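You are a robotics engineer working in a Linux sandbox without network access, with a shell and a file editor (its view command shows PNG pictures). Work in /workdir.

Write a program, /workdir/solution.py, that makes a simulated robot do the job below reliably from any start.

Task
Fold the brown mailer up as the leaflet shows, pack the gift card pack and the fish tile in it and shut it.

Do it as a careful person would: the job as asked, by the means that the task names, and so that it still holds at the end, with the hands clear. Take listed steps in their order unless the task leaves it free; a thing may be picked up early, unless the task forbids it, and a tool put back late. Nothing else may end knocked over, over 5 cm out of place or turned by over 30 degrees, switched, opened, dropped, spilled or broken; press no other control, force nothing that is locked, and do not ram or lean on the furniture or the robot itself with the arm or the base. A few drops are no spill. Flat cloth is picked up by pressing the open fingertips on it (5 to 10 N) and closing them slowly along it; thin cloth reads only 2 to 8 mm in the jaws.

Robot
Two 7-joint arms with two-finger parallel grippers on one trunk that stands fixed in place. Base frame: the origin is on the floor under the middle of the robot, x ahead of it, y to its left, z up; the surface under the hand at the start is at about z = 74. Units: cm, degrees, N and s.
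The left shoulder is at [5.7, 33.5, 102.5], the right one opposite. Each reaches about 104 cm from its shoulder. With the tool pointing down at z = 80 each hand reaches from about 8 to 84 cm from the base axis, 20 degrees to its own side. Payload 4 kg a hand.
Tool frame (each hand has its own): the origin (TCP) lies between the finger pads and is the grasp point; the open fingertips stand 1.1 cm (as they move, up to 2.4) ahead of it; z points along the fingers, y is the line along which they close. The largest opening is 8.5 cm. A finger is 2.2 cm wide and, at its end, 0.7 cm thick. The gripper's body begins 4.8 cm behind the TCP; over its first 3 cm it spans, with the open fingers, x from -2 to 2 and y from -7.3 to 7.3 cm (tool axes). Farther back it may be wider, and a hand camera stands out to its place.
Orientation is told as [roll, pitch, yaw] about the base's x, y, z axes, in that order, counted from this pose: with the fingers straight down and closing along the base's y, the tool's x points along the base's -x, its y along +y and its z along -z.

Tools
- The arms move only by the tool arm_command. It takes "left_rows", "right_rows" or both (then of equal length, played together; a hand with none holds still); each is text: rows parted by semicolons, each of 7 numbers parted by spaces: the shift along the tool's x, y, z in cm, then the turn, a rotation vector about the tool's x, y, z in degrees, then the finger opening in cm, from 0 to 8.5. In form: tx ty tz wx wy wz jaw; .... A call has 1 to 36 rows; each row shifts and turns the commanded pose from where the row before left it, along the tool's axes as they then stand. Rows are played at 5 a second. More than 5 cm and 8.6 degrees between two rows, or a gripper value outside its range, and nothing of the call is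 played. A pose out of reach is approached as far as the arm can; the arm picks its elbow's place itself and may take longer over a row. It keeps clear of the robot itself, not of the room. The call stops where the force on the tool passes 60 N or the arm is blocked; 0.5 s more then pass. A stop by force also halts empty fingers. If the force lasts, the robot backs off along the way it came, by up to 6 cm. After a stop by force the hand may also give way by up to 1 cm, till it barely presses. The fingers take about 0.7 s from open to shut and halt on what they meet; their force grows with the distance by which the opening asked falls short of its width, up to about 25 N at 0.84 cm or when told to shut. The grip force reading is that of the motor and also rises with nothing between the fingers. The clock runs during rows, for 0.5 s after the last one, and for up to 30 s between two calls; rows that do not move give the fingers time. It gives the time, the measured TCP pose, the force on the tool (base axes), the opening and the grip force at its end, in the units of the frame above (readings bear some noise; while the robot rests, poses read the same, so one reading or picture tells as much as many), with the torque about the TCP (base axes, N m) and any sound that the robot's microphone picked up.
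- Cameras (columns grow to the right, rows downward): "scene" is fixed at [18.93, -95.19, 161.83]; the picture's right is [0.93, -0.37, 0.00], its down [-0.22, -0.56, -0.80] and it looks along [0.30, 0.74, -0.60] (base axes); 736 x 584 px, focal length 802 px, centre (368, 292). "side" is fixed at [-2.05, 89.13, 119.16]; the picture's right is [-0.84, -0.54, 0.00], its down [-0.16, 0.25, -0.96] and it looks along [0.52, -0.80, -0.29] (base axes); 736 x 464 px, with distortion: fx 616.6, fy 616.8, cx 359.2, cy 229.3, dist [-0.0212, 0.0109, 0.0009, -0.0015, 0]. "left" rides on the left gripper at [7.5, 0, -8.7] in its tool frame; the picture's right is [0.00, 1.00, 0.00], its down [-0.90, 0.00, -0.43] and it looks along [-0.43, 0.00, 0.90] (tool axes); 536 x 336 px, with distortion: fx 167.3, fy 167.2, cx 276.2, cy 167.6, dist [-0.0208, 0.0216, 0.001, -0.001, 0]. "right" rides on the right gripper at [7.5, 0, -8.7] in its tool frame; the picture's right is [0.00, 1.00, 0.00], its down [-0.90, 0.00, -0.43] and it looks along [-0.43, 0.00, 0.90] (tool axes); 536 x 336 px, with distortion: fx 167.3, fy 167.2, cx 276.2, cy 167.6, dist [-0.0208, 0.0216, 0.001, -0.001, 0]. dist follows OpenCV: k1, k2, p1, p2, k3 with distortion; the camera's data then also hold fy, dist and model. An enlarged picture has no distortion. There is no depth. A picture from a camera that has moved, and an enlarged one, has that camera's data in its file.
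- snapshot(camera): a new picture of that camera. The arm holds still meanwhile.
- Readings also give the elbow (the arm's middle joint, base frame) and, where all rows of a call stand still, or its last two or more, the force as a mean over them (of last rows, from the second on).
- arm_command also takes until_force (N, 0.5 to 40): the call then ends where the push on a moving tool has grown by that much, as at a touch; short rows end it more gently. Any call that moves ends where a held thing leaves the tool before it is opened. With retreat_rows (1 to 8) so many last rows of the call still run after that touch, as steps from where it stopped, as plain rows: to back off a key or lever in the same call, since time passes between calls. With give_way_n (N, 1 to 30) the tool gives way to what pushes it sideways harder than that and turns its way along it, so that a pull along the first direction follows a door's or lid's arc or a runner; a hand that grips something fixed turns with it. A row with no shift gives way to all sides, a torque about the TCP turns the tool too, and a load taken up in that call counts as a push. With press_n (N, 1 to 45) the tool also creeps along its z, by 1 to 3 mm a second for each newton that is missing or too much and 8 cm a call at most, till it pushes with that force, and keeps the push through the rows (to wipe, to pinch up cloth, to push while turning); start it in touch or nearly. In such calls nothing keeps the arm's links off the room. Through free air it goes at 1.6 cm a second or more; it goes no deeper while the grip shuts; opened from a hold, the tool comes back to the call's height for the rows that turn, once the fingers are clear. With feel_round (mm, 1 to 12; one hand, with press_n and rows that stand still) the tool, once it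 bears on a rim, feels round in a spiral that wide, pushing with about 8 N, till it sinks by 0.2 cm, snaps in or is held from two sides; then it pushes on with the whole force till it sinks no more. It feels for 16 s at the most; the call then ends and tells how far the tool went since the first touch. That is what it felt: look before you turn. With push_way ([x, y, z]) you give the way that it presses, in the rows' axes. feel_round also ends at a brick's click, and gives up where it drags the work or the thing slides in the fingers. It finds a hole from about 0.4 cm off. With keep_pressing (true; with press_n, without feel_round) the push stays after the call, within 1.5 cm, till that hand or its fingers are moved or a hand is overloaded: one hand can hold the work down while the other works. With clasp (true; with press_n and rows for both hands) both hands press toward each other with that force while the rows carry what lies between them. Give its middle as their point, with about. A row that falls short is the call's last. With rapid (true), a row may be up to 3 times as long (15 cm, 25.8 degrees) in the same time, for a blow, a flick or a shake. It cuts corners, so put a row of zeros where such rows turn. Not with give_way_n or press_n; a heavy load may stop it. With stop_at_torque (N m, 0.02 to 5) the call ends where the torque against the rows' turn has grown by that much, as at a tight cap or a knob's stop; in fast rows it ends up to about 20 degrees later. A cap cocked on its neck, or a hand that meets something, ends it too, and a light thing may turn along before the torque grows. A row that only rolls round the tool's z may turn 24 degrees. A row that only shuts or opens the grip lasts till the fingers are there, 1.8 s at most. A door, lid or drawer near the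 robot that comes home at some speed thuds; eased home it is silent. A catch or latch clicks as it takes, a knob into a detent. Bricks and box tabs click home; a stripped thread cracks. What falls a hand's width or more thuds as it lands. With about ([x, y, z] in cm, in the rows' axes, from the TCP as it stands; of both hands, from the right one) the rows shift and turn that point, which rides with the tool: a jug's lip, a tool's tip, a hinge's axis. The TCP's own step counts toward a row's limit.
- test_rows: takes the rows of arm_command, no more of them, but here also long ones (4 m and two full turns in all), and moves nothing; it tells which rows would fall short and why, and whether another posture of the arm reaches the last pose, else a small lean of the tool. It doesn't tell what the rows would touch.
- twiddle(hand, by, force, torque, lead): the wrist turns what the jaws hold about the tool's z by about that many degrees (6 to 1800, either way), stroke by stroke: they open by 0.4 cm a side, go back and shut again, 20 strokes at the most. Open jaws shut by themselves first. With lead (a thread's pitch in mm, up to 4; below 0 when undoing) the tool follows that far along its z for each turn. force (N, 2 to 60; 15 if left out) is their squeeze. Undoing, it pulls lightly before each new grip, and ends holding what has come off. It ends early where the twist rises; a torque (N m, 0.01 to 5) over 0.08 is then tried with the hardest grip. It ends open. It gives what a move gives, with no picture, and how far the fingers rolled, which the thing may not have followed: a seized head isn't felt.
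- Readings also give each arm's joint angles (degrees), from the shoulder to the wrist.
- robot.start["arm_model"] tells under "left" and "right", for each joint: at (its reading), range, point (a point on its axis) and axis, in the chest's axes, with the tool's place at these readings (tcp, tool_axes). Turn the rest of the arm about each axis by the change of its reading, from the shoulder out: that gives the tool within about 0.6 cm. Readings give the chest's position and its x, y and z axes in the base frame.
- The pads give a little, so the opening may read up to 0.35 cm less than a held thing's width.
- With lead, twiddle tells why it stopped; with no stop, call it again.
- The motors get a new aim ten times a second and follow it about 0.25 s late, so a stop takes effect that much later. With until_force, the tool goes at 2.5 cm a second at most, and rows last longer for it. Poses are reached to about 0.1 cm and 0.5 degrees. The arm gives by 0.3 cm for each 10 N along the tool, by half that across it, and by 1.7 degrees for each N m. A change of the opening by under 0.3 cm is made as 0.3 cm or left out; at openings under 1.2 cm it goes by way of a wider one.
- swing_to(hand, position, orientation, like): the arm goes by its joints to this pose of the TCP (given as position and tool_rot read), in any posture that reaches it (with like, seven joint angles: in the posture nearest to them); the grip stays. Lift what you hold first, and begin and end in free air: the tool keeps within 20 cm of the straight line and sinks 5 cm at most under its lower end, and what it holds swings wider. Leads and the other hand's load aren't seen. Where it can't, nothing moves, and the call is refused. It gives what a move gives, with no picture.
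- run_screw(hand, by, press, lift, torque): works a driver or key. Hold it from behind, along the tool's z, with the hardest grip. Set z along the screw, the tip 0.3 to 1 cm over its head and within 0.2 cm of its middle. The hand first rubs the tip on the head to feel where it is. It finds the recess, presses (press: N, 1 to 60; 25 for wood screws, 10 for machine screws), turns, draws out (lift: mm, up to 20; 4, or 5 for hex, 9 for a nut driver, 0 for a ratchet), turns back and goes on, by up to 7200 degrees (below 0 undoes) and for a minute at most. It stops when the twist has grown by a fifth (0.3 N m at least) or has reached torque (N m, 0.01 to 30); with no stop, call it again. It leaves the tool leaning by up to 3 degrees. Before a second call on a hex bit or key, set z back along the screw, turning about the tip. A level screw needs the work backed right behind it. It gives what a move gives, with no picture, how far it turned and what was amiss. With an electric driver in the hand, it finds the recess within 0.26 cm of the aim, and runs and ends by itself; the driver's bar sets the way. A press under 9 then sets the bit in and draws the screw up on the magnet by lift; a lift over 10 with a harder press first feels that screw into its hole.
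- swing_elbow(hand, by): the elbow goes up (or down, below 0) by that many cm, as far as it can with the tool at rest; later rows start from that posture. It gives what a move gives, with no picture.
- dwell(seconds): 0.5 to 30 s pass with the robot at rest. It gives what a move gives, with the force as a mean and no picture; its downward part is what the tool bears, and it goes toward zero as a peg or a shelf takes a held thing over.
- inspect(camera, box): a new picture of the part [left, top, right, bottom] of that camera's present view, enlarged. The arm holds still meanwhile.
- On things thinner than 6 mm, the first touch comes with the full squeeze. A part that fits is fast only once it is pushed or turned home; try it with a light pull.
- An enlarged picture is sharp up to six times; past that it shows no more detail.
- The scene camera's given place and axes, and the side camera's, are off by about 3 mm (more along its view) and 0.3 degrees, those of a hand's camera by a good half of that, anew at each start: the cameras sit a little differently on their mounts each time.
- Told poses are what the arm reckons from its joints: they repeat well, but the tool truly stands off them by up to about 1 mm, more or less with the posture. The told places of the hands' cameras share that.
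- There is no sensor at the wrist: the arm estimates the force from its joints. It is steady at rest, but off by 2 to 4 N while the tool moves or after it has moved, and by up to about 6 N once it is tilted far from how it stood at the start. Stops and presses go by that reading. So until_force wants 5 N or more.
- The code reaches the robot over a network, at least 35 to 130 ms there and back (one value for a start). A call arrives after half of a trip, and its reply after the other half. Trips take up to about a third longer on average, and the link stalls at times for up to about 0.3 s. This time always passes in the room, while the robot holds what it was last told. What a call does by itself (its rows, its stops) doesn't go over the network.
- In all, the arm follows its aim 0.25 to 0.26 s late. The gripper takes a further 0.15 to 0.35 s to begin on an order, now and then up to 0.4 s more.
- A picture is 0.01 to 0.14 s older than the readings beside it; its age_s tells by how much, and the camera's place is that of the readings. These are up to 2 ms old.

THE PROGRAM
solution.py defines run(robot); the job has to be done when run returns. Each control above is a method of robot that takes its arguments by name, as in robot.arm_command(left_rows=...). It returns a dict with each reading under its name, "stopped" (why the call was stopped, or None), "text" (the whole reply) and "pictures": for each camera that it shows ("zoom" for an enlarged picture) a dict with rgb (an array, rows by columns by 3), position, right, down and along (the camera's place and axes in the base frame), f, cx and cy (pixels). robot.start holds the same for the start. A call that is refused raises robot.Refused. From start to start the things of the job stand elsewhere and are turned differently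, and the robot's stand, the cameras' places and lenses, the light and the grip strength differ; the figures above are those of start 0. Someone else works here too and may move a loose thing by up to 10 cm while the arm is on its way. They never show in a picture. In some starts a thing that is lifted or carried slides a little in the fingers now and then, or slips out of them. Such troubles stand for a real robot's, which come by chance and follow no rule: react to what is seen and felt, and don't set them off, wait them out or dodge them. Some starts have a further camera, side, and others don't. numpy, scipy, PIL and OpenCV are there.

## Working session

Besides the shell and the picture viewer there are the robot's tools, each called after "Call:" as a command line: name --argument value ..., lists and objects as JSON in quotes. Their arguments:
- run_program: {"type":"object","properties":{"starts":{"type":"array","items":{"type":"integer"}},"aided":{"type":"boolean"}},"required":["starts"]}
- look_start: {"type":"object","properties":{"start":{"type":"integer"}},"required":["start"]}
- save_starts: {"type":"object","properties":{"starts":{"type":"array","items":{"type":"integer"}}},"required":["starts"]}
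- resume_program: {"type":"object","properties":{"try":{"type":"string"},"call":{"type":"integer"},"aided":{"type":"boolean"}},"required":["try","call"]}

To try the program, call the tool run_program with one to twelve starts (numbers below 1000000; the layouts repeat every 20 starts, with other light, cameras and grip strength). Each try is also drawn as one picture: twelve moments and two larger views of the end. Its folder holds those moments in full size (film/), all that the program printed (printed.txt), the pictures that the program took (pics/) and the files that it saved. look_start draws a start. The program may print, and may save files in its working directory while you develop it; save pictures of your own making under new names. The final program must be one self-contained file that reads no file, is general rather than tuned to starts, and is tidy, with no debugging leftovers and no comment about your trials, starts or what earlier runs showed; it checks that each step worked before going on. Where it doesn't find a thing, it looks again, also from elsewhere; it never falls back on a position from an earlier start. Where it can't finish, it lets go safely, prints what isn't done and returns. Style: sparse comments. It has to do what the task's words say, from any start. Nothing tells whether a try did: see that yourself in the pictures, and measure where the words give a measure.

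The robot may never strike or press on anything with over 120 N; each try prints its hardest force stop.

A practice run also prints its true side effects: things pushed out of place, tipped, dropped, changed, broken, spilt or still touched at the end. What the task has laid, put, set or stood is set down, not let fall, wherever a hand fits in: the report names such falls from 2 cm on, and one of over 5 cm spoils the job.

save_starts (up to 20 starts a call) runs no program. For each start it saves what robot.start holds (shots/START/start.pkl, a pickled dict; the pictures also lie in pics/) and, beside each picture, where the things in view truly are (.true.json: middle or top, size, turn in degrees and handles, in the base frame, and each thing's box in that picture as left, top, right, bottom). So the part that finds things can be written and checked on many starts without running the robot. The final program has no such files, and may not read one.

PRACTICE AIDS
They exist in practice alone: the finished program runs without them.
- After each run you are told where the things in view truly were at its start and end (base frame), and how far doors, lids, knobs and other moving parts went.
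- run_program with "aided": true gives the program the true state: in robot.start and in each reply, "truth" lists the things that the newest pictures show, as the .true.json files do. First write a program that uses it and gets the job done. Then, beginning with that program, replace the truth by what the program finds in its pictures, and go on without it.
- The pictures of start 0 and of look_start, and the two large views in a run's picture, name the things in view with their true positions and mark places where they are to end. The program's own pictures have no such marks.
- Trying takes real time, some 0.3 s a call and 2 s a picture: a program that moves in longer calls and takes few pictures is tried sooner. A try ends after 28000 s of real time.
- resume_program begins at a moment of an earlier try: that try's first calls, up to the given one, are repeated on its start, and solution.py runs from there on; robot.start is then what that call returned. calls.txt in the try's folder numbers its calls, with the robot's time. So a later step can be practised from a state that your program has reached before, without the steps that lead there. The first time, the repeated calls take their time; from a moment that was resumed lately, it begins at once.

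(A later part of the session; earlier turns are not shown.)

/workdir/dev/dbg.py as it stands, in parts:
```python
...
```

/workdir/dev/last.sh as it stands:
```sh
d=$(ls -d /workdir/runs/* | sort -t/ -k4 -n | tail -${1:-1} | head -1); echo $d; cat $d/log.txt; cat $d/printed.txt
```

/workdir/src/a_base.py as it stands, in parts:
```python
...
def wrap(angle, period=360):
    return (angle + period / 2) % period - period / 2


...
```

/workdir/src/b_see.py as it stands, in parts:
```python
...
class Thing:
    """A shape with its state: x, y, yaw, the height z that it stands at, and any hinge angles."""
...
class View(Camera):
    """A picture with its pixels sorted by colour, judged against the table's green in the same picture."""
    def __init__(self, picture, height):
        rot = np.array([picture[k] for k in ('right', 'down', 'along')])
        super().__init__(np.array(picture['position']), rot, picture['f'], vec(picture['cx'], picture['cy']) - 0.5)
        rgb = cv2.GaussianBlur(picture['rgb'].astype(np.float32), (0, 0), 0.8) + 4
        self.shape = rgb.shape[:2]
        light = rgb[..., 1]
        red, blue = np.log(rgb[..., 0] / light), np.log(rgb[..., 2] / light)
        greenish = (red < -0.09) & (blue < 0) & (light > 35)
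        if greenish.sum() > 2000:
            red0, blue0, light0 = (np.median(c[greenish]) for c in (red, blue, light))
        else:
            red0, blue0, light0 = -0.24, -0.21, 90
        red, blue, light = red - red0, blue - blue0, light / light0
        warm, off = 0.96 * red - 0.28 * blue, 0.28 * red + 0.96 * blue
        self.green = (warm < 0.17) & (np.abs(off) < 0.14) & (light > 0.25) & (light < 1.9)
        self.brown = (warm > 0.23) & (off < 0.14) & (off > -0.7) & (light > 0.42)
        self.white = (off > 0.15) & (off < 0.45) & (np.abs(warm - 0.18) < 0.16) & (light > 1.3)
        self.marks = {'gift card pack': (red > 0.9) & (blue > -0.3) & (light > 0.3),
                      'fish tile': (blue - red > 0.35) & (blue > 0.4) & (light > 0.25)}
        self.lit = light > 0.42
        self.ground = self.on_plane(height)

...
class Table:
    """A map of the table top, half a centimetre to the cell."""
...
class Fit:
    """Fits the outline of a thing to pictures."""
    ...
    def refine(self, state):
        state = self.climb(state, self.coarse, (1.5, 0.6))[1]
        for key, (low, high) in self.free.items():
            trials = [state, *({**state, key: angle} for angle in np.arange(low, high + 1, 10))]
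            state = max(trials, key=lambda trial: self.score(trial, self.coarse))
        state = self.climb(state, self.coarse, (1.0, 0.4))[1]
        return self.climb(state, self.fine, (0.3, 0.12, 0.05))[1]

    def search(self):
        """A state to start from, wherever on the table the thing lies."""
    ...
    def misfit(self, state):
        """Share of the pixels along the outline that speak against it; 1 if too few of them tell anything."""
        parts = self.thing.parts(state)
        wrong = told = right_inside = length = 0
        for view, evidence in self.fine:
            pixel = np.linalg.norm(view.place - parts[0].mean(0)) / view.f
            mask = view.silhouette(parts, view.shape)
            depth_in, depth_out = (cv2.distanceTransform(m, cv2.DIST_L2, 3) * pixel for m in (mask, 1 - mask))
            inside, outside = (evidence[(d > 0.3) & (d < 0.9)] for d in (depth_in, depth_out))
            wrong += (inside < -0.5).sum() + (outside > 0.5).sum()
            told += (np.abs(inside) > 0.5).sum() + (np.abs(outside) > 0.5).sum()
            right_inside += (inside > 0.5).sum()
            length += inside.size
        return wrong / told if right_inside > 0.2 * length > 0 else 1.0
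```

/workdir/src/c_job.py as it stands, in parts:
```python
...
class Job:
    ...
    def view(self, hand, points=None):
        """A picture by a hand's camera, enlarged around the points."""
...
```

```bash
        f, rest = self.box.frame(), self.lid_lean()
        hand, other = hands(s)
        out = f.U * s
        on, along, inward = self.lid_axes(f, 22)
        holder = axes(out * cs(20)[1] - along * cs(20)[0], inward * s)

        def grip(lean, l, jaw, d=0):
            return self.lid_axes(f, lean)[0](s * (0.5 - (l - 10.5) * 0.36), l, d), holder, jaw

        def push(angle, r=4.0):
            (c, n), (ct, st) = cs(angle), cs(np.interp(angle, (40, 130), (0, 38)))
            return (on(s * (8.7 + r * c + 0.8 * n), 7.2, r * n - 0.8 * c),
                    axes(-(unit(along + out) * ct + inward * st), -inward * s), 0)

        self.go({other: [(f(-s * 12, 8, 28), holder, 5), grip(rest, 20, 5, 1.5)],
                 hand: (f(s * 24, 4, 20), f.lean(s * 35, 0, f.V * s), 0)}, step=2.5)
        self.confirm()
        self.go({other: [grip(rest, 11, 5, 0.8), grip(rest, 10.5, 2), grip(rest, 10.5, 0.7)]}, step=1.5)
        self.arms.pinch(other)
        self.go({other: grip(22, 10.5, 0)}, step=1)
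        self.go({hand: [push(-25, 8), *map(push, np.linspace(-25, 160, 30))]})
        self.arms.wait(5)
        self.go({hand: [*map(push, np.linspace(160, 70, 6)), (f(s * 22, 4, 18), None, 0)]})
        self.box.state['wing', s] = 94
        self.go({other: [grip(22, 10.5, 3), grip(22, 20, 3, 1), (f(-s * 18, 6, 28), f.lean(-s * 20, 0, -f.V * s), 0)]})

    def fold_tuck(self):
        """Bends the flap over in the pinch; the light mailer rocks back on its edge for that."""
        f, rest = self.box.frame(), self.lid_lean()
        first, rock = self.box['tuck'] - rest, max(0, 50 - rest)

        def grip(tilt, angle, r, jaw):
            v, z = 11.97 * cs(rest)[1] - 0.15, 6.23 + 11.97 * cs(rest)[0]
            (c, s), (ca, sa) = cs(tilt), cs(angle)
            way = Z * ca - f.V * sa
            return f(0, 6.3 + v * c + z * s, z * c - v * s) + way * r, axes(-way, f.V * ca + Z * sa), jaw

        self.go({'left': (f(-28, 0, 28), DOWN, 0), 'right': [(f(10, 8, 30), f.lean(0, 0, f.V), 4), grip(0, first + 10, 10, 4)]}, step=3)
        self.confirm()
        self.go({'right': [grip(0, first, 2.5, 4), grip(0, first, 2.3, 0.7)]})
        self.arms.pinch('right')
        self.go({'right': [grip(rock * t, first + (65 - first) * t, 2.3, 0) for t in np.linspace(0, 1, 11)]})
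        self.arms.wait(5)
        last = 68 - rest
        self.go({'right': [grip(rock * (1 - t), 65 + (last - 65) * t, 2.3, 0) for t in np.linspace(0, 1, 5)]})
        self.box.state['tuck'] = 67
        self.go({'right': [grip(0, last, 2.3, 3), grip(0, last, 10, 3), (f(16, -2, 28), DOWN, 0)]})

    def lower_lid(self):
        """Brings the lid over, wings first, until its crease keeps it half shut."""
        f, rest = self.box.frame(), self.lid_lean()
        U, V = f.U, f.V
        low, high = axes(-(U * 0.7 + V * 0.35 + Z * 0.62), -U), axes(-(U * 0.5 + V * 0.25 + Z * 0.8), -U)
        holder = axes(V * 0.42 + U * 0.25 - Z * 0.91, -U)

        def push(angle, l=7, u=4.5, rot=low, gap=0.15):
            on, _, inward = self.lid_axes(f, -angle)
            return touch(on(u, l, -gap), rot, inward)

        self.go({'left': [(f(-10, -8, 20), holder, 0), (f(-3, -6.4, 14), holder, 0)],
                 'right': [(f(22, 8, 18), low, 0), push(-rest - 15, u=16, gap=1)]}, step=3)
        self.confirm()
        self.go({'right': push(-rest - 15, gap=1)}, step=3)
        self.arms.hold_down('left', f(-3, -6.4, 6.4), holder, 22)
        self.go({'right': [*map(push, np.linspace(-rest - 15, 10, 10)), push(20, 8, 3), push(30, 9, 1.5, high), push(40, 9.5, 0, high)]})
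        self.go({'left': [(f(-3, -7.5, 7.2), None, 0), (f(-6, -11, 8), f.lean(-10, -10, -U), 0), (f(-22, -8, 18), DOWN, 0)]})
        self.go({'right': [push(angle, l, 0, high) for angle, l in ((45, 8.5), (50, 7), (55, 6), (62, 6), (70, 6), (76, 6))]})
        self.arms.wait(5)
        self.box.state['lid'] = 42
        self.go({'right': [*(push(angle, 6, 0, high) for angle in (60, 45, 30)), (f(8, 8, 20), high, 0)]})

    def shut(self):
        """One hand straddles the lid's crease and presses the lid down, the other steers the flap in."""
        f = self.box.frame()
        U, V = f.U, f.V
        steer = axes(U * 0.3 + V * 0.3 - Z, -U)

        def straddle(tilt, above=0):
            c, s = cs(tilt)
            closing, up = V * c - Z * s, Z * c + V * s
            return f(0, 6.4, 5.4) - closing * 2.5 + up * above, axes(-(up * cs(25)[0] + U * cs(25)[1]), closing), 5

        def flap(lid, angle, r):
            (on, along, inward), (c, s) = self.lid_axes(f, -lid), cs(angle)
            way = inward * c - along * s
            return touch(on(0, 11.97 + r * c, r * s) - way * 0.15, steer, way)

        self.go({'right': [(f(8, 8, 22), straddle(30)[1], 5), straddle(40, 7)],
                 'left': [(f(-12, -11, 22), steer, 0), (f(-1, -11.5, 19), steer, 0)]}, step=3)
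        self.confirm()
        self.go({'right': [straddle(42, 3), straddle(43)]}, step=0.6)
        self.go({'left': [flap(55, angle, 4.3) for angle in (35, *range(45, 121, 5))]})
        for tilt, lid, angle, r in ((38, 61, 119, 4.3), (34.5, 65, 117, 4.1), (31, 69, 114, 3.6), (27.5, 73, 110, 2.9)):
            self.go({'right': straddle(tilt), 'left': flap(lid, angle, r)}, step=0.5)
        self.go({'left': [(f(-1, -9, 9), None, 0), (f(-22, -6, 20), DOWN, 0)]})
        self.go({'right': straddle(13)}, turn=3)
        self.arms.wait(3)
        self.box.state.update(lid=90, tuck=89)
        self.go({'right': [straddle(13, 5), (f(0, -3.5, 9), f.lean(20, 0, V), 0), (f(0, -3.5, 7.5), None, 0)]})
        self.go({'right': (f(0, -3.5, 6.4), None, 0)}, step=0.3)
        self.arms.wait(5)
        self.go({'right': [(f(2, -3.5, 12), None, 0), (f(20, -2, 22), DOWN, 0)]})

    # The course of the job

    def withdraw(self):
        """Lets go and backs both hands off along their fingers."""
        arms = self.arms
        arms.holding = None
        arms.sync()
        for move in (lambda hand: (arms.tip(hand) + Z * 0.2, None, min(8, max(3, arms.opening(hand) + 1.2))),
                     lambda hand: (arms.tip(hand) - arms.pose(hand)[1][:, 2] * 9, None, None),
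                     lambda hand: (vec(*arms.tip(hand)[:2] - SIDE[hand] * vec(0, 10), self.z + 26), None, None)):
            for hand in HANDS:
                try:
                    self.go({hand: move(hand)}, may_stop=True)
                except Trouble:
                    pass

    def achieve(self, what, act, measure, done, tries=4):
        for _ in range(tries):
            if done():
                return
            try:
                act()
            except Trouble as trouble:
                print('%s: %s' % (what, trouble))
                self.withdraw()
            measure()
        if not done():
            raise Unfinished(what + ' did not succeed')

    def place(self, goal, free=None):
        self.achieve('moving the mailer', lambda: self.bring_to(goal), lambda: self.look(free),
                     lambda: self.box.frame().near(goal, 2.5, 7))

    def fold(self, what, act, wanted, free=None, at=None):
        """Folds until the hinges are measured within their wanted ranges."""
        free = {**dict.fromkeys(wanted, FOLD), **(free or {})}

        def act_in_place():
            if at:
                self.place(at, free)
            act()

        self.achieve(what, act_in_place, lambda: self.look(free),
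                     lambda: all(low <= self.box[hinge] <= high for hinge, (low, high) in wanted.items()))

    def clear_the_table(self):
        for item in self.items.values():
            self.achieve('setting the %s aside' % item.name, lambda: self.park(item), lambda: self.look_at(item),
                         lambda: self.is_clear(item))

    def lay_out(self):
        self.look()
        self.achieve('laying the blank out', lambda: (self.clear_the_table(), self.shove()), self.look,
                     lambda: self.box.frame().near(self.laid_out(), 1.2, 3), tries=6)
        self.clear_the_table()

    def steps(self):
        middle, lid = self.middle(), {'lid': LID, 'tuck': FOLD}
        yield 'laying the blank out', self.lay_out
        yield 'the front wall', lambda what: self.fold(what, self.fold_front, {'front': (70, 110)})
        yield 'the back wall', lambda what: self.fold(what, self.fold_back, {'back': (70, 110)}, lid, self.drawn_in())
        for s, side in ((-1, 'left'), (1, 'right')):
            yield 'the %s ears' % side, lambda what, s=s: self.fold(
                what, lambda: self.fold_ears(s), {('front ear', s): (50, 120), ('back ear', s): (50, 120)}, lid, middle)
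        for s, side in ((1, 'right'), (-1, 'left')):
            yield 'the %s side' % side, lambda what, s=s: self.fold(
                what, lambda: self.fold_side(s), {('outer', s): (80, 100), ('ridge', s): (60, 120), ('inner', s): (70, 130)}, lid, middle)
        for s, side in ((1, 'right'), (-1, 'left')):
            yield 'the %s wing' % side, lambda what, s=s: self.fold(what, lambda: self.fold_wing(s), {('wing', s): (78, 120)}, lid, middle)
        yield 'the tuck flap', lambda what: self.fold(what, self.fold_tuck, {'tuck': (50, 110)}, lid, middle)
        for item in self.items.values():
            yield 'packing the ' + item.name, lambda what, item=item: self.achieve(
                what, lambda: self.pack(item), lambda: self.look_inside(item), lambda: item.name in self.slots)
        yield 'lowering the lid', lambda what: self.fold(what, self.lower_lid, {'lid': (25, 100)}, lid, middle)
        yield 'shutting the lid', lambda what: self.fold(what, self.shut, {'lid': (85, 100)}, lid)


EOF
sed -i "s/yield 'laying the blank out', self.lay_out/yield 'laying the blank out', lambda what: self.lay_out()/" c_job.py
cat > d_run.py <<'EOF'
def run(robot):
    job = Job(robot)
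    left = ['looking the table over', 'all that follows']
    try:
        job.start()
        steps = list(job.steps())
        for i, (what, step) in enumerate(steps):
            left = [name for name, _ in steps[i:]]
            step(what)
        print('The mailer is folded, packed and shut.')
    except (Trouble, Unfinished, robot.Refused) as reason:
        job.withdraw()
        print('Stopped: %s. Not done: %s.' % (reason, ', '.join(left)))
EOF
cat > /workdir/dev/dbg.py <<'EOF'


# ---- development harness ----
import pickle, sys, os, traceback, time
from PIL import Image
np.set_printoptions(precision=2, suppress=True, linewidth=200)
_L=open('log.txt','w')
def log(*a): print(*a,file=_L,flush=True)
def print_(*a): log('PRINT',*a); print(*a)
NM={'front':'front wall','back':'back wall','lid':'lid','tuck':'tuck flap'}
for s_,w_ in ((-1,'left'),(1,'right')):
    NM.update({('front ear',s_):w_+' front ear',('back ear',s_):w_+' back ear',('outer',s_):w_+' outer wall',('ridge',s_):w_+' wall top',('inner',s_):w_+' inner wall',('wing',s_):w_+' lid wing'})
def short(k): return k if isinstance(k,str) else ''.join(w[0] for w in k[0].split())+'LR'[k[1]>0]
class Spy:
    def __init__(s,robot,n0=0):
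        s.r=robot; s.start=robot.start; s.Refused=robot.Refused; s.n=n0; s.T={}; s.last=robot.start; s.note(robot.start); s.prev=''
    def note(s,r):
        for t in r.get('truth',[]): s.T[t['name'].replace('brown mailer ','')]=dict(t,n=s.n)
    def pose(s):
        m=s.T.get('brown mailer')
        if not m: return None
        yaw=m['yaw']; a,b=s.T.get('left outer wall'),s.T.get('right outer wall')
        if a and b and a['n']==b['n']==m['n']:
            d=np.array(b['pivot'])-a['pivot']; y2=np.degrees(np.arctan2(d[1],d[0])); yaw=yaw+np.clip(wrap(y2-yaw),-.5,.5)
        return (*m['centre'][:2],yaw)
    def __getattr__(s,name):
        def call(**kw):
            r=getattr(s.r,name)(**kw); s.n+=1; s.note(r); s.last=r
            if name in ('inspect','snapshot'): return r
            fr=sys._getframe(1)
            while fr.f_code.co_name in ('go','jaws','wait','take','pinch','<lambda>','swing'): fr=fr.f_back
            hs=[h for h in HANDS if h+'_rows' in kw or kw.get('hand')==h]
            def tip(h): return np.array(r[h+'_position'])+rpy(*r[h+'_tool_rot'])[:,2]*ahead(np.clip(r[h+'_opening'],0,8.5))
            p=s.pose(); tr=''
            if p:
                tr='%.1f %.1f %.1f'%p+(' tilt%d'%s.T['brown mailer']['tilt'] if s.T['brown mailer']['tilt'] else '')
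                now={short(k):round(s.T[v]['now']) for k,v in NM.items() if v in s.T}
                old=getattr(s,'old',{}); tr+=''.join(' %s=%d'%(k,v) for k,v in now.items() if abs(v-old.get(k,0))>=2); s.old={k:(v if abs(v-old.get(k,0))>=2 else old.get(k,0)) for k,v in now.items()}
                for k in ITEMS:
                    if k in s.T:
                        c=tuple(s.T[k]['centre']); o=s.__dict__.setdefault('io',{})
                        if k in o and np.abs(np.subtract(c,o[k])).max()>.25: tr+=' %s%s/%d%s'%(k[:4],c,s.T[k]['yaw'],'T%d'%s.T[k]['tilt'] if s.T[k].get('tilt') else '')
                        o[k]=c
            extra=[l[:150] for l in r['text'].split('\n') if not l.startswith(('time_s','left_','right_','chest','left joints','right joints','stopped'))]
            log('#%d %s:%d'%(s.n,fr.f_code.co_name,fr.f_lineno),' '.join('%s(%.1f %.1f %.2f)F(%.0f %.0f %.0f)%s'%(h[0],*tip(h),*r[h+'_wrist_force'],'o%.2f'%r[h+'_opening'] if r[h+'_opening']>.05 else '') for h in hs),'STOP '+str(r['stopped'])[:120] if r['stopped'] else '',extra or '','|',tr)
            if 'out of reach' in r['text']: log('   joints',r['left_joint angles'],r['right_joint angles'])
            return r
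        return call
Spy.old={}
_fit=Job.fit; _misfit=Fit.misfit; MIS=[]
def misfit(s,state):
    m=_misfit(s,state); MIS.append((m,dict(state))); return m
Fit.misfit=misfit
def draw(thing,views,state,name):
    ims=[]
    for v in views[:2]:
        im=v.rgb.copy()
        for p in thing.parts(state): cv2.polylines(im,[cv2.convexHull((v.project(p)*16).astype(np.int32))],True,(0,255,255),1,cv2.LINE_AA,4)
        ims.append(im)
    Image.fromarray(np.hstack(ims)).save(name+'.jpg',quality=88)
_vi=View.__init__
def vi(s,picture,height): _vi(s,picture,height); s.rgb=picture['rgb']; s.pic=picture
View.__init__=vi
def err(spy,thing,st):
    if thing.name in ITEMS:
        t=spy.T.get(thing.name); return 'err %.2f %.2f %.1f'%(st['x']-t['centre'][0],st['y']-t['centre'][1],wrap(st['yaw']-t['yaw'],180)) if t else ''
    p=spy.pose(); return 'err %.2f %.2f %.1f'%(st['x']-p[0],st['y']-p[1],wrap(st['yaw']-p[2])) if p else ''
def fit(s,thing,views,free=None,search=False):
    MIS.clear(); st0=dict(thing.state); t0=time.process_time(); ok=_fit(s,thing,views,free,search); spy=s.robot
    st=MIS[-1][1] if MIS else thing.state
    log('FIT@%d'%spy.n,thing.name[:6],'ok' if ok else 'BAD','m',' '.join('%.2f'%m for m,_ in MIS),'(%.1f %.1f %.1f)'%(st['x'],st['y'],st['yaw']),err(spy,thing,st),' '.join('%s=%.0f/%s'%(short(k),st[k],'%.0f'%spy.T[NM[k]]['now'] if NM[k] in spy.T else '?') for k in (free or {})))
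    draw(thing,views,st,'f%03d'%spy.n)
    pickle.dump(dict(name=thing.name,st0=st0,free=free,search=search,pics=[{k:v_ for k,v_ in v.pic.items()} for v in views],T=spy.T,pose=spy.pose(),z=s.z),open('f%03d_%s.pkl'%(spy.n,thing.name[:4]),'wb'))
    return ok
Job.fit=fit
_climb=Fit.climb
def confirm(s,*a,**k):
    got=[]
    def climb(f,*aa): r=_climb(f,*aa); got.append((f,r[1])); return r
    Fit.climb=climb
    try: _confirm(s,*a,**k)
    finally:
        Fit.climb=_climb
        if got:
            f,st=got[-1]; log('CONF@%d'%s.robot.n,'m %.2f'%_misfit(f,s.box.state),'plan',err(s.robot,s.box,s.box.state),'seen',err(s.robot,s.box,st)); draw(s.box,f.views,s.box.state,'c%03d'%s.robot.n)
_confirm=Job.confirm; Job.confirm=confirm
def save(job,i):
    pickle.dump(dict(box=job.box.state,items={k:v.state for k,v in job.items.items()},z=job.z,table=job.table.__dict__,slots=job.slots,mounts=job.mounts,n=job.robot.n,i=i,
        extra={k:v for k,v in job.__dict__.items() if k not in('robot','arms','go','box','items','table','z','slots','mounts')}),open('st%02d.pkl'%i,'wb'))
def run(robot):
    import builtins
    globals()['print']=lambda *a:(log('PRINT',*a),builtins.print(*a))
    first=0
    try:
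        if RESUME:
            d=pickle.loads(RESUME); spy=Spy(robot,d['n']); job=Job.__new__(Job); job.robot=spy; job.arms=Arms(spy); job.go=job.arms.go
            job.z=d['z']; job.table=Table.__new__(Table); job.table.__dict__.update(d['table']); job.slots=d['slots']; job.mounts=d['mounts']; job.__dict__.update(d['extra'])
            job.box=Thing('mailer'); job.box.state=d['box']; job.items={k:Thing(k,**v) for k,v in d['items'].items()}; first=d['i']
        else:
            spy=Spy(robot); job=Job(spy); job.start(); log('TABLE z %.2f edge %.1f foot %.1f'%(job.z,job.table.edge,job.table.foot))
            t=job.table; Image.fromarray((np.dstack([t.leaflet*255,t.top*120+t.open*100,job.in_the_way()*200])[::-1,::-1]).astype('u1')).save('table.png')
        for i,(what,step) in enumerate(job.steps()):
            if i<first: continue
            save(job,i); log('STEP',i,what,'call',spy.n,'t=%.0f'%spy.last['time_s'])
            if i>LAST: break
            step(what)
        else: log('DONE t=%.0f'%spy.last['time_s'])
    except Exception as e:
        log('ABORT',repr(e)[:200],spy.last['left_joint angles'],spy.last['right_joint angles'])
        if not isinstance(e,(Trouble,Unfinished)): log(traceback.format_exc()[-900:])
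EOF
cat > /workdir/dev/b.py <<'EOF'
import sys,glob,pickle
# b.py [last] [run step]
src=''.join(open(f).read() for f in sorted(glob.glob('/workdir/src/[a-d]_*.py')))
if sys.argv[1:]==['final']: open('/workdir/solution.py','w').write(src); sys.exit()
last=int(sys.argv[1]) if len(sys.argv)>1 else 99; res=None
if len(sys.argv)>3:
    d=glob.glob('/workdir/runs/%03d_*'%int(sys.argv[2]))[0]; res=open(d+'/st%02d.pkl'%int(sys.argv[3]),'rb').read(); print(d.split('/')[-1],'call',pickle.loads(res)['n'])
    import zlib,base64; res='__import__("zlib").decompress(__import__("base64").b64decode(%r))'%base64.b64encode(zlib.compress(res))
open('/workdir/solution.py','w').write(src+open('/workdir/dev/dbg.py').read()+'\nLAST=%d\nRESUME=%s\n'%(last,res))
EOF
cd /workdir; python3 dev/b.py 2; python3 -c "import solution"; rm -f log.txt
```

```text
(no output)
```

Call:
run_program --starts '[101]' --aided true

```text
start 101: the program crashed; ended at 1 s after 1 calls; force stops 0; side effects: none; picture: runs/058_start101/film.png
truly, at the start (base frame, cm): brown mailer middle [53.7, 7.3, 74.1], turned 152.0 degrees; gift card pack middle [38.4, -29.2, 74.8], turned 17.0 degrees; brown mailer inside top [53.5, 7.0, 74.3], turned 152.0 degrees; fish tile middle [49.3, 32.7, 74.8], turned -170.0 degrees; brown mailer right front ear middle [47.1, 21.0, 74.1], turned to -0.0 degrees (shut 90.0, open 0.0); brown mailer left lid wing middle [55.0, -14.0, 74.1], turned to 0.0 degrees (shut 90.0, open 0.0); brown mailer front wall middle [58.0, 15.5, 74.1], turned to 0.0 degrees (shut 90.0, open 0.0); brown mailer tuck flap middle [41.3, -16.5, 74.1], turned to -0.0 degrees (shut 90.0, open 0.0); brown mailer lid middle [45.3, -8.9, 74.1], turned to -0.0 degrees (shut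 90.0, open 0.0); brown mailer left back ear middle [60.4, -6.4, 74.1], turned to 0.0 degrees (shut 90.0, open 0.0); brown mailer right outer wall middle [42.3, 13.3, 74.1], turned to 0.0 degrees (shut 90.0, open 0.0); brown mailer right wall top middle [39.3, 14.9, 74.1], turned to 0.0 degrees (shut 90.0, open 0.0); brown mailer back wall middle [49.5, -0.8, 74.1], turned to -0.0 degrees (shut 90.0, open 0.0); brown mailer right inner wall middle [36.3, 16.4, 74.1], turned to 0.0 degrees (shut 90.0, open 0.0); brown mailer left front ear middle [68.8, 9.7, 74.1], turned to -0.0 degrees (shut 90.0, open 0.0); brown mailer right lid wing middle [35.5, -3.9, 74.1], turned to 0.0 degrees (shut 90.0, open 0.0)
truly, at the end (base frame, cm): brown mailer middle [53.7, 7.3, 74.1], turned 152.0 degrees; gift card pack middle [38.4, -29.2, 74.8], turned 17.0 degrees; brown mailer inside top [53.5, 7.0, 74.3], turned 152.0 degrees; fish tile middle [49.3, 32.7, 74.8], turned -170.0 degrees; brown mailer left lid wing middle [55.0, -14.0, 74.1], turned to 0.0 degrees (shut 90.0, open 0.0); brown mailer right front ear middle [47.1, 21.0, 74.1], turned to -0.0 degrees (shut 90.0, open 0.0); brown mailer tuck flap middle [41.3, -16.5, 74.1], turned to -0.0 degrees (shut 90.0, open 0.0); brown mailer lid middle [45.3, -8.9, 74.1], turned to -0.0 degrees (shut 90.0, open 0.0); brown mailer front wall middle [58.0, 15.5, 74.1], turned to 0.0 degrees (shut 90.0, open 0.0); brown mailer left back ear middle [60.4, -6.4, 74.1], turned to 0.0 degrees (shut 90.0, open 0.0); brown mailer back wall middle [49.5, -0.8, 74.1], turned to -0.0 degrees (shut 90.0, open 0.0); brown mailer right outer wall middle [42.3, 13.3, 74.1], turned to 0.0 degrees (shut 90.0, open 0.0); brown mailer right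 wall top middle [39.3, 14.9, 74.1], turned to 0.0 degrees (shut 90.0, open 0.0); brown mailer right inner wall middle [36.3, 16.4, 74.1], turned to 0.0 degrees (shut 90.0, open 0.0); brown mailer right lid wing middle [35.5, -3.9, 74.1], turned to 0.0 degrees (shut 90.0, open 0.0); brown mailer left front ear middle [68.8, 9.7, 74.1], turned to -0.0 degrees (shut 90.0, open 0.0)
truly, parts that move: brown mailer right front ear turns from 90 (shut) to 0 (open) degrees: -0 at the start, -0 to -0 on the way, -0 at the end; brown mailer left lid wing turns from 90 (shut) to 0 (open) degrees: 0 at the start, 0 to 0 on the way, 0 at the end; brown mailer front wall turns from 90 (shut) to 0 (open) degrees: 0 at the start, 0 to 0 on the way, 0 at the end; brown mailer tuck flap turns from 90 (shut) to 0 (open) degrees: -0 at the start, -0 to -0 on the way, -0 at the end; brown mailer lid turns from 90 (shut) to 0 (open) degrees: -0 at the start, -0 to -0 on the way, -0 at the end; brown mailer left back ear turns from 90 (shut) to 0 (open) degrees: 0 at the start, 0 to 0 on the way, 0 at the end; brown mailer right outer wall turns from 90 (shut) to 0 (open) degrees: 0 at the start, 0 to 0 on the way, 0 at the end; brown mailer right wall top turns from 90 (shut) to 0 (open) degrees: 0 at the start, 0 to 0 on the way, 0 at the end
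Traceback (most recent call last):
  File "solution.py", line 1287, in run
    spy=Spy(robot); job=Job(spy); job.start(); log('TABLE z %.2f edge %.1f foot %.1f'%(job.z,job.table.edge,job.table.foot))
                                  ~~~~~~~~~^^
  File "solution.py", line 623, in start
    self.go({hand: (vec(*arms.tip(hand)[:2], self.z + 34), DOWN, 0) for hand in HANDS}, step=4)
    ~~~~~~~^^^^^^^^^^^^^^^^^^^^^^^^^^^^^^^^^^^^^^^^^^^^^^^^^^^^^^^^^^^^^^^^^^^^^^^^^^^^^^^^^^^^
  File "solution.py", line 198, in go
    self.take(self.robot.arm_command(**{hand + '_rows': call[hand][0] for hand in ways}, **options))
              ~~~~~~~~~~~~~~~~~~~~~~^^^^^^^^^^^^^^^^^^^^^^^^^^^^^^^^^^^^^^^^^^^^^^^^^^^^^^^^^^^^^^^
  File "solution.py", line 1232, in call
    log('#%d %s:%d'%(s.n,fr.f_code.co_name,fr.f_lineno),' '.join('%s(%.1f %.1f %.2f)F(%.0f %.0f %.0f)%s'%(h[0],*tip(h),*r[h+'_wrist_force'],'o%.2f'%r[h+'_opening'] if r[h+'_opening']>.05 else '') for h in hs),'STOP '+str(r['stopped'])[:120] if r['stopped'] else '',extra or '','|',tr)
    ~~~^^^^^^^^^^^^^^^^^^^^^^^^^^^^^^^^^^^^^^^^^^^^^^^^^^^^^^^^^^^^^^^^^^^^^^^^^^^^^^^^^^^^^^^^^^^^^^^^^^^^^^^^^^^^^^^^^^^^^^^^^^^^^^^^^^^^^^^^^^^^^^^^^^^^^^^^^^^^^^^^^^^^^^^^^^^^^^^^^^^^^^^^^^^^^^^^^^^^^^^^^^^^^^^^^^^^^^^^^^^^^^^^^^^^^^^^^^^^^^^^^^^^^^^^^^^^^^^^^^^^^^^^^^^^^^^^^^^^^
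  File "solution.py", line 1195, in log
    def log(*a): print(*a,file=_L,flush=True)
                 ~~~~~^^^^^^^^^^^^^^^^^^^^^^^
TypeError: run.<locals>.<lambda>() got an unexpected keyword argument 'file'

During handling of the above exception, another exception occurred:

Traceback (most recent call last):
  File "solution.py", line 1296, in run
    log('ABORT',repr(e)[:200],spy.last['left_joint angles'],spy.last['right_joint angles'])
    ~~~^^^^^^^^^^^^^^^^^^^^^^^^^^^^^^^^^^^^^^^^^^^^^^^^^^^^^^^^^^^^^^^^^^^^^^^^^^^^^^^^^^^^
  File "solution.py", line 1195, in log
    def log(*a): print(*a,file=_L,flush=True)
                 ~~~~~^^^^^^^^^^^^^^^^^^^^^^^
TypeError: run.<locals>.<lambda>() got an unexpected keyword argument 'file'
```

```bash
sh /workdir/dev/last.sh | cut -c1-200
```

```text
/workdir/runs/058_start101
Traceback (most recent call last):
  File "solution.py", line 1287, in run
    spy=Spy(robot); job=Job(spy); job.start(); log('TABLE z %.2f edge %.1f foot %.1f'%(job.z,job.table.edge,job.table.foot))
                                  ~~~~~~~~~^^
  File "solution.py", line 623, in start
    self.go({hand: (vec(*arms.tip(hand)[:2], self.z + 34), DOWN, 0) for hand in HANDS}, step=4)
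    ~~~~~~~^^^^^^^^^^^^^^^^^^^^^^^^^^^^^^^^^^^^^^^^^^^^^^^^^^^^^^^^^^^^^^^^^^^^^^^^^^^^^^^^^^^^
  File "solution.py", line 198, in go
    self.take(self.robot.arm_command(**{hand + '_rows': call[hand][0] for hand in ways}, **options))
              ~~~~~~~~~~~~~~~~~~~~~~^^^^^^^^^^^^^^^^^^^^^^^^^^^^^^^^^^^^^^^^^^^^^^^^^^^^^^^^^^^^^^^
  File "solution.py", line 1232, in call
    log('#%d %s:%d'%(s.n,fr.f_code.co_name,fr.f_lineno),' '.join('%s(%.1f %.1f %.2f)F(%.0f %.0f %.0f)%s'%(h[0],*tip(h),*r[h+'_wrist_force'],'o%.2f'%r[h+'_opening'] if r[h+'_opening']>.05 else '') for 
    ~~~^^^^^^^^^^^^^^^^^^^^^^^^^^^^^^^^^^^^^^^^^^^^^^^^^^^^^^^^^^^^^^^^^^^^^^^^^^^^^^^^^^^^^^^^^^^^^^^^^^^^^^^^^^^^^^^^^^^^^^^^^^^^^^^^^^^^^^^^^^^^^^^^^^^^^^^^^^^^^^^^^^^^^^^^^^^^^^^^^^^^^^^^^^^^^^^^^
  File "solution.py", line 1195, in log
    def log(*a): print(*a,file=_L,flush=True)
                 ~~~~~^^^^^^^^^^^^^^^^^^^^^^^
TypeError: run.<locals>.<lambda>() got an unexpected keyword argument 'file'

During handling of the above exception, another exception occurred:

Traceback (most recent call last):
  File "solution.py", line 1296, in run
    log('ABORT',repr(e)[:200],spy.last['left_joint angles'],spy.last['right_joint angles'])
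    ~~~^^^^^^^^^^^^^^^^^^^^^^^^^^^^^^^^^^^^^^^^^^^^^^^^^^^^^^^^^^^^^^^^^^^^^^^^^^^^^^^^^^^^
  File "solution.py", line 1195, in log
    def log(*a): print(*a,file=_L,flush=True)
                 ~~~~~^^^^^^^^^^^^^^^^^^^^^^^
TypeError: run.<locals>.<lambda>() got an unexpected keyword argument 'file'
```

```bash
cd /workdir; sed -i "s/^def log(\*a): print(\*a,file=_L,flush=True)/def log(*a): _L.write(' '.join(map(str,a))+'\\\\n'); _L.flush()/" dev/dbg.py; grep -n "^def log" dev/dbg.py; wc -l src/*; python3 dev/b.py 2
```

```text
8:def log(*a): _L.write(' '.join(map(str,a))+'\n'); _L.flush()
  251 src/a_base.py
  285 src/b_see.py
  638 src/c_job.py
   13 src/d_run.py
 1187 total
```

Call:
run_program --starts '[101]' --aided true

```text
start 101: the program crashed; ended at 28 s after 18 calls; force stops 0; side effects: none; picture: runs/059_start101/film.png
truly, at the start (base frame, cm): brown mailer middle [53.7, 7.3, 74.1], turned 152.0 degrees; gift card pack middle [38.4, -29.2, 74.8], turned 17.0 degrees; brown mailer inside top [53.5, 7.0, 74.3], turned 152.0 degrees; fish tile middle [49.3, 32.7, 74.8], turned -170.0 degrees; brown mailer right front ear middle [47.1, 21.0, 74.1], turned to -0.0 degrees (shut 90.0, open 0.0); brown mailer left lid wing middle [55.0, -14.0, 74.1], turned to 0.0 degrees (shut 90.0, open 0.0); brown mailer front wall middle [58.0, 15.5, 74.1], turned to 0.0 degrees (shut 90.0, open 0.0); brown mailer tuck flap middle [41.3, -16.5, 74.1], turned to -0.0 degrees (shut 90.0, open 0.0); brown mailer lid middle [45.3, -8.9, 74.1], turned to -0.0 degrees (shut 90.0, open 0.0); brown mailer left back ear middle [60.4, -6.4, 74.1], turned to 0.0 degrees (shut 90.0, open 0.0); brown mailer right outer wall middle [42.3, 13.3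, 74.1], turned to 0.0 degrees (shut 90.0, open 0.0); brown mailer right wall top middle [39.3, 14.9, 74.1], turned to 0.0 degrees (shut 90.0, open 0.0); brown mailer back wall middle [49.5, -0.8, 74.1], turned to -0.0 degrees (shut 90.0, open 0.0); brown mailer right inner wall middle [36.3, 16.4, 74.1], turned to 0.0 degrees (shut 90.0, open 0.0); brown mailer left front ear middle [68.8, 9.7, 74.1], turned to -0.0 degrees (shut 90.0, open 0.0); brown mailer right lid wing middle [35.5, -3.9, 74.1], turned to 0.0 degrees (shut 90.0, open 0.0)
truly, at the end (base frame, cm): brown mailer middle [53.7, 7.3, 74.1], turned 152.0 degrees; gift card pack middle [38.4, -29.2, 74.8], turned 17.0 degrees; brown mailer inside top [53.5, 7.0, 74.3], turned 152.0 degrees; fish tile middle [49.3, 32.7, 74.8], turned -170.0 degrees; brown mailer right inner wall middle [36.3, 16.4, 74.1], turned to 0.0 degrees (shut 90.0, open 0.0); brown mailer right wall top middle [39.3, 14.9, 74.1], turned to 0.0 degrees (shut 90.0, open 0.0); brown mailer tuck flap middle [41.3, -16.5, 74.1], turned to -0.0 degrees (shut 90.0, open 0.0); brown mailer right outer wall middle [42.3, 13.3, 74.1], turned to 0.0 degrees (shut 90.0, open 0.0)
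truly, parts that move: brown mailer right front ear turns from 90 (shut) to 0 (open) degrees: -0 at the start, -0 to -0 on the way, -0 at the end; brown mailer left lid wing turns from 90 (shut) to 0 (open) degrees: 0 at the start, 0 to 0 on the way, 0 at the end; brown mailer front wall turns from 90 (shut) to 0 (open) degrees: 0 at the start, 0 to 0 on the way, 0 at the end; brown mailer tuck flap turns from 90 (shut) to 0 (open) degrees: -0 at the start, -0 to -0 on the way, -0 at the end; brown mailer lid turns from 90 (shut) to 0 (open) degrees: -0 at the start, -0 to -0 on the way, -0 at the end; brown mailer left back ear turns from 90 (shut) to 0 (open) degrees: 0 at the start, 0 to 0 on the way, 0 at the end; brown mailer right outer wall turns from 90 (shut) to 0 (open) degrees: 0 at the start, 0 to 0 on the way, 0 at the end; brown mailer right wall top turns from 90 (shut) to 0 (open) degrees: 0 at the start, 0 to 0 on the way, 0 at the end
Traceback (most recent call last):
  File "solution.py", line 1287, in run
    spy=Spy(robot); job=Job(spy); job.start(); log('TABLE z %.2f edge %.1f foot %.1f'%(job.z,job.table.edge,job.table.foot))
                                  ~~~~~~~~~^^
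  File "solution.py", line 636, in start
    self.find(thing)
    ~~~~~~~~~^^^^^^^
  File "solution.py", line 597, in find
    raise Unfinished('the %s is not to be seen' % thing.name)
<run_path>.Unfinished: the mailer is not to be seen

During handling of the above exception, another exception occurred:

Traceback (most recent call last):
  File "solution.py", line 1296, in run
    log('ABORT',repr(e)[:200],spy.last['left_joint angles'],spy.last['right_joint angles'])
                              ~~~~~~~~^^^^^^^^^^^^^^^^^^^^^
KeyError: 'left_joint angles'
```

```bash
sh /workdir/dev/last.sh | cut -c1-200
```

```text
/workdir/runs/059_start101
#1 start:623 l(54.2 26.9 108.07)F(2 1 0) r(51.3 -18.2 107.94)F(-0 1 3)   | 53.7 7.3 152.0
#2 start:625 l(42.0 21.9 112.02)F(1 2 -0) r(42.0 -22.0 111.98)F(2 2 1)   | 53.7 7.3 152.0
#3 start:629 l(42.0 21.9 112.00)F(1 1 0)   | 53.7 7.3 152.0
#4 survey:578 l(42.0 22.0 111.97)F(-0 1 1) r(42.0 -22.0 111.97)F(1 2 3)   | 53.7 7.3 152.0
#7 survey:578 l(52.0 34.1 110.04)F(2 2 -1) r(52.0 -34.0 109.92)F(1 -1 -1)   | 53.7 7.3 152.0
FIT@9 mailer BAD m 0.44 0.23 (53.7 7.1 152.6) err -0.01 -0.21 0.6 
#10 survey:578 l(42.0 22.0 112.00)F(1 2 -0) r(42.0 -22.0 112.01)F(1 2 1)   | 53.7 7.3 152.0
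FIT@12 mailer BAD m 0.43 0.22 (53.7 7.1 152.4) err -0.01 -0.24 0.4 
#13 survey:578 l(51.9 34.0 110.06)F(2 1 0) r(51.9 -34.0 109.97)F(0 1 2)   | 53.7 7.3 152.0
FIT@15 mailer BAD m 0.44 0.22 (53.6 6.9 152.3) err -0.07 -0.38 0.3 
#16 survey:578 l(36.1 16.0 116.04)F(0 2 -1) r(36.1 -16.1 116.06)F(1 2 1)   | 53.7 7.3 152.0
FIT@18 mailer BAD m 0.43 0.21 (53.7 7.0 152.5) err 0.02 -0.30 0.5 
Traceback (most recent call last):
  File "solution.py", line 1287, in run
    spy=Spy(robot); job=Job(spy); job.start(); log('TABLE z %.2f edge %.1f foot %.1f'%(job.z,job.table.edge,job.table.foot))
                                  ~~~~~~~~~^^
  File "solution.py", line 636, in start
    self.find(thing)
    ~~~~~~~~~^^^^^^^
  File "solution.py", line 597, in find
    raise Unfinished('the %s is not to be seen' % thing.name)
<run_path>.Unfinished: the mailer is not to be seen

During handling of the above exception, another exception occurred:

Traceback (most recent call last):
  File "solution.py", line 1296, in run
    log('ABORT',repr(e)[:200],spy.last['left_joint angles'],spy.last['right_joint angles'])
                              ~~~~~~~~^^^^^^^^^^^^^^^^^^^^^
KeyError: 'left_joint angles'
```

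```bash
cd /workdir; sed -i "s/s.note(r); s.last=r$/s.note(r)/; s/            if name in ('inspect','snapshot'): return r/            if name in ('inspect','snapshot'): return r\n            s.last=r/" dev/dbg.py; ls runs/059_start101; python3 -c "
from PIL import Image
Image.open('runs/059_start101/f012.jpg').save('/tmp/a.png')"
```

```text
calls.txt
f009.jpg
f009_mail.pkl
f012.jpg
f012_mail.pkl
f015.jpg
f015_mail.pkl
f018.jpg
f018_mail.pkl
film
film.png
log.txt
pics
printed.txt
solution.py
```

View /tmp/a.png

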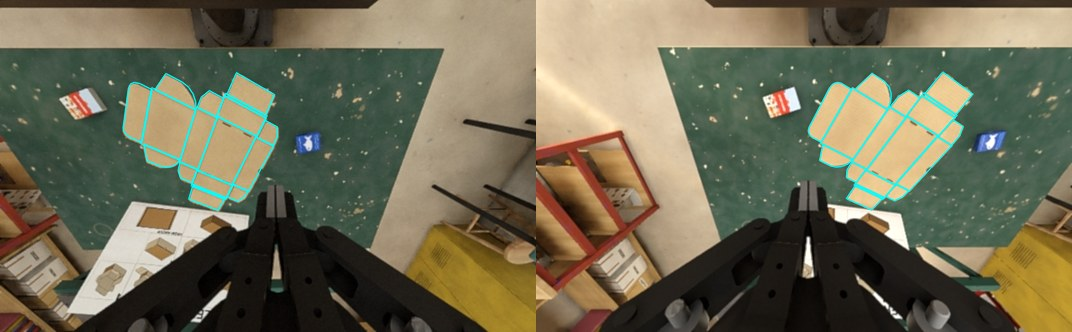

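```bash
cd /workdir; python3 - <<'EOF'
s=open('src/b_see.py').read()
s=s.replace("""        self.white = (off""","""        # Blur spreads the bright card's hue over the table, so their border is drawn at half brightness.
        near = np.ones((7, 7), np.uint8)
        bright, dark = cv2.dilate(rgb[..., 0], near), cv2.erode(rgb[..., 0], near)
        border = (cv2.dilate(self.green.view(np.uint8), near) & cv2.dilate(self.brown.view(np.uint8), near)) > 0
        border &= (bright > 1.8 * dark) & (light > 0.42) & (off < 0.14) & (2 * rgb[..., 0] < bright + dark)
        self.green |= border
        self.brown &= ~border
        self.white = (off""")
s=s.replace("""evidence[(d > 0.3) & (d < 0.9)]""","""evidence[(d > 0.3 + 1.5 * pixel) & (d < 0.9 + 2.5 * pixel)]""")
open('src/b_see.py','w').write(s)
EOF
cat > dev/rf.py <<'EOF'
# refit saved fits offline: rf.py run [pattern]
import sys,pickle,glob,time
exec(open('/workdir/src/a_base.py').read()+open('/workdir/src/b_see.py').read())
def load(f):
    d=pickle.load(open(f,'rb')); vs=[View(p,d['z']) for p in d['pics']]
    st=sorted(glob.glob(f.rsplit('/',1)[0]+'/st*.pkl'))
    if st: tb=Table.__new__(Table); tb.__dict__.update(pickle.load(open(st[0],'rb'))['table'])
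    else: tb=Table(vs,d['z'])
    th=Thing(d['name']); th.state=d['st0']; return d,vs,tb,th
if __name__=='__main__':
  for f in sorted(glob.glob('/workdir/runs/%03d_*/f%s.pkl'%(int(sys.argv[1]),sys.argv[2] if len(sys.argv)>2 else '*'))):
    d,vs,tb,th=load(f); F=Fit(th,vs,tb,d['free']); s=F.refine(F.search() if d['search'] else th.state)
    p=d['pose'] if d['name']=='mailer' else (*d['T'][d['name']]['centre'][:2],d['T'][d['name']]['yaw'])
    print(f[-13:],'m%.2f err %.2f %.2f %.1f'%(F.misfit(s),s['x']-p[0],s['y']-p[1],wrap(s['yaw']-p[2],180)),{k:round(s[k]) for k in d['free'] or {}},tb.edge,tb.foot)
EOF
python3 dev/rf.py 59; python3 dev/b.py 2
```

```text
f009_mail.pkl m0.01 err 0.30 -0.21 0.4 {} 26.0 72.5
f012_mail.pkl m0.01 err 0.30 -0.20 0.1 {} 26.0 74.5
f015_mail.pkl m0.01 err 0.19 -0.21 0.3 {} 27.5 72.5
f018_mail.pkl m0.00 err 0.43 -0.27 0.3 {} 26.0 72.5
```

Call:
run_program --starts '[101]' --aided true

```text
start 101: the program ran to its end; ended at 82 s after 48 calls; force stops 0; side effects: none; picture: runs/060_start101/film.png
truly, at the start (base frame, cm): brown mailer middle [53.7, 7.3, 74.1], turned 152.0 degrees; gift card pack middle [38.4, -29.2, 74.8], turned 17.0 degrees; brown mailer inside top [53.5, 7.0, 74.3], turned 152.0 degrees; fish tile middle [49.3, 32.7, 74.8], turned -170.0 degrees; brown mailer right front ear middle [47.1, 21.0, 74.1], turned to -0.0 degrees (shut 90.0, open 0.0); brown mailer left lid wing middle [55.0, -14.0, 74.1], turned to 0.0 degrees (shut 90.0, open 0.0); brown mailer front wall middle [58.0, 15.5, 74.1], turned to 0.0 degrees (shut 90.0, open 0.0); brown mailer tuck flap middle [41.3, -16.5, 74.1], turned to -0.0 degrees (shut 90.0, open 0.0); brown mailer lid middle [45.3, -8.9, 74.1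], turned to -0.0 degrees (shut 90.0, open 0.0); brown mailer left back ear middle [60.4, -6.4, 74.1], turned to 0.0 degrees (shut 90.0, open 0.0); brown mailer right outer wall middle [42.3, 13.3, 74.1], turned to 0.0 degrees (shut 90.0, open 0.0); brown mailer right wall top middle [39.3, 14.9, 74.1], turned to 0.0 degrees (shut 90.0, open 0.0); brown mailer back wall middle [49.5, -0.8, 74.1], turned to -0.0 degrees (shut 90.0, open 0.0); brown mailer right inner wall middle [36.3, 16.4, 74.1], turned to 0.0 degrees (shut 90.0, open 0.0); brown mailer left front ear middle [68.8, 9.7, 74.1], turned to -0.0 degrees (shut 90.0, open 0.0); brown mailer right lid wing middle [35.5, -3.9, 74.1], turned to 0.0 degrees (shut 90.0, open 0.0)
truly, at the end (base frame, cm): brown mailer middle [52.2, 5.4, 74.2], turned 172.0 degrees; gift card pack middle [43.9, -39.4, 74.8], turned 90.0 degrees; brown mailer inside top [52.1, 5.0, 74.3], turned 172.0 degrees; fish tile middle [49.3, 32.7, 74.8], turned -170.0 degrees; brown mailer left lid wing middle [60.3, -14.4, 74.2], turned to 0.0 degrees (shut 90.0, open 0.0); brown mailer lid middle [49.5, -12.6, 74.2], turned to 0.0 degrees (shut 90.0, open 0.0); brown mailer tuck flap middle [48.2, -21.2, 74.2], turned to 0.0 degrees (shut 90.0, open 0.0); brown mailer front wall middle [53.6, 14.5, 74.2], turned to 0.0 degrees (shut 90.0, open 0.0); brown mailer left back ear middle [63.0, -5.4, 74.2], turned to 0.0 degrees (shut 90.0, open 0.0); brown mailer back wall middle [50.9, -3.7, 74.1], turned to -0.0 degrees (shut 90.0, open 0.0); brown mailer left front ear middle [65.6, 12.6, 74.2], turned to 0.0 degrees (shut 90.0, open 0.0); brown mailer right front ear middle [41.4, 16.2, 74.2], turned to 0.0 degrees (shut 90.0, open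 0.0); brown mailer right lid wing middle [38.7, -11.1, 74.2], turned to 0.0 degrees (shut 90.0, open 0.0); mailer leaflet middle [84.3, -9.3, 87.3], turned -99.0 degrees; brown mailer left outer wall middle [65.0, 3.5, 74.2], turned to 0.0 degrees (shut 90.0, open 0.0); brown mailer right back ear middle [38.8, -1.8, 74.2], turned to 0.0 degrees (shut 90.0, open 0.0)
truly, parts that move: brown mailer right front ear turns from 90 (shut) to 0 (open) degrees: -0 at the start, -0 to -0 on the way, 0 at the end; brown mailer left lid wing turns from 90 (shut) to 0 (open) degrees: 0 at the start, 0 to 0 on the way, 0 at the end; brown mailer front wall turns from 90 (shut) to 0 (open) degrees: 0 at the start, 0 to 0 on the way, 0 at the end; brown mailer tuck flap turns from 90 (shut) to 0 (open) degrees: -0 at the start, -0 to -0 on the way, 0 at the end; brown mailer lid turns from 90 (shut) to 0 (open) degrees: -0 at the start, -0 to -0 on the way, 0 at the end; brown mailer left back ear turns from 90 (shut) to 0 (open) degrees: 0 at the start, 0 to 0 on the way, 0 at the end; brown mailer right outer wall turns from 90 (shut) to 0 (open) degrees: 0 at the start, 0 to 0 on the way, -0 at the end; brown mailer right wall top turns from 90 (shut) to 0 (open) degrees: 0 at the start, 0 to 0 on the way, -0 at the end
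```

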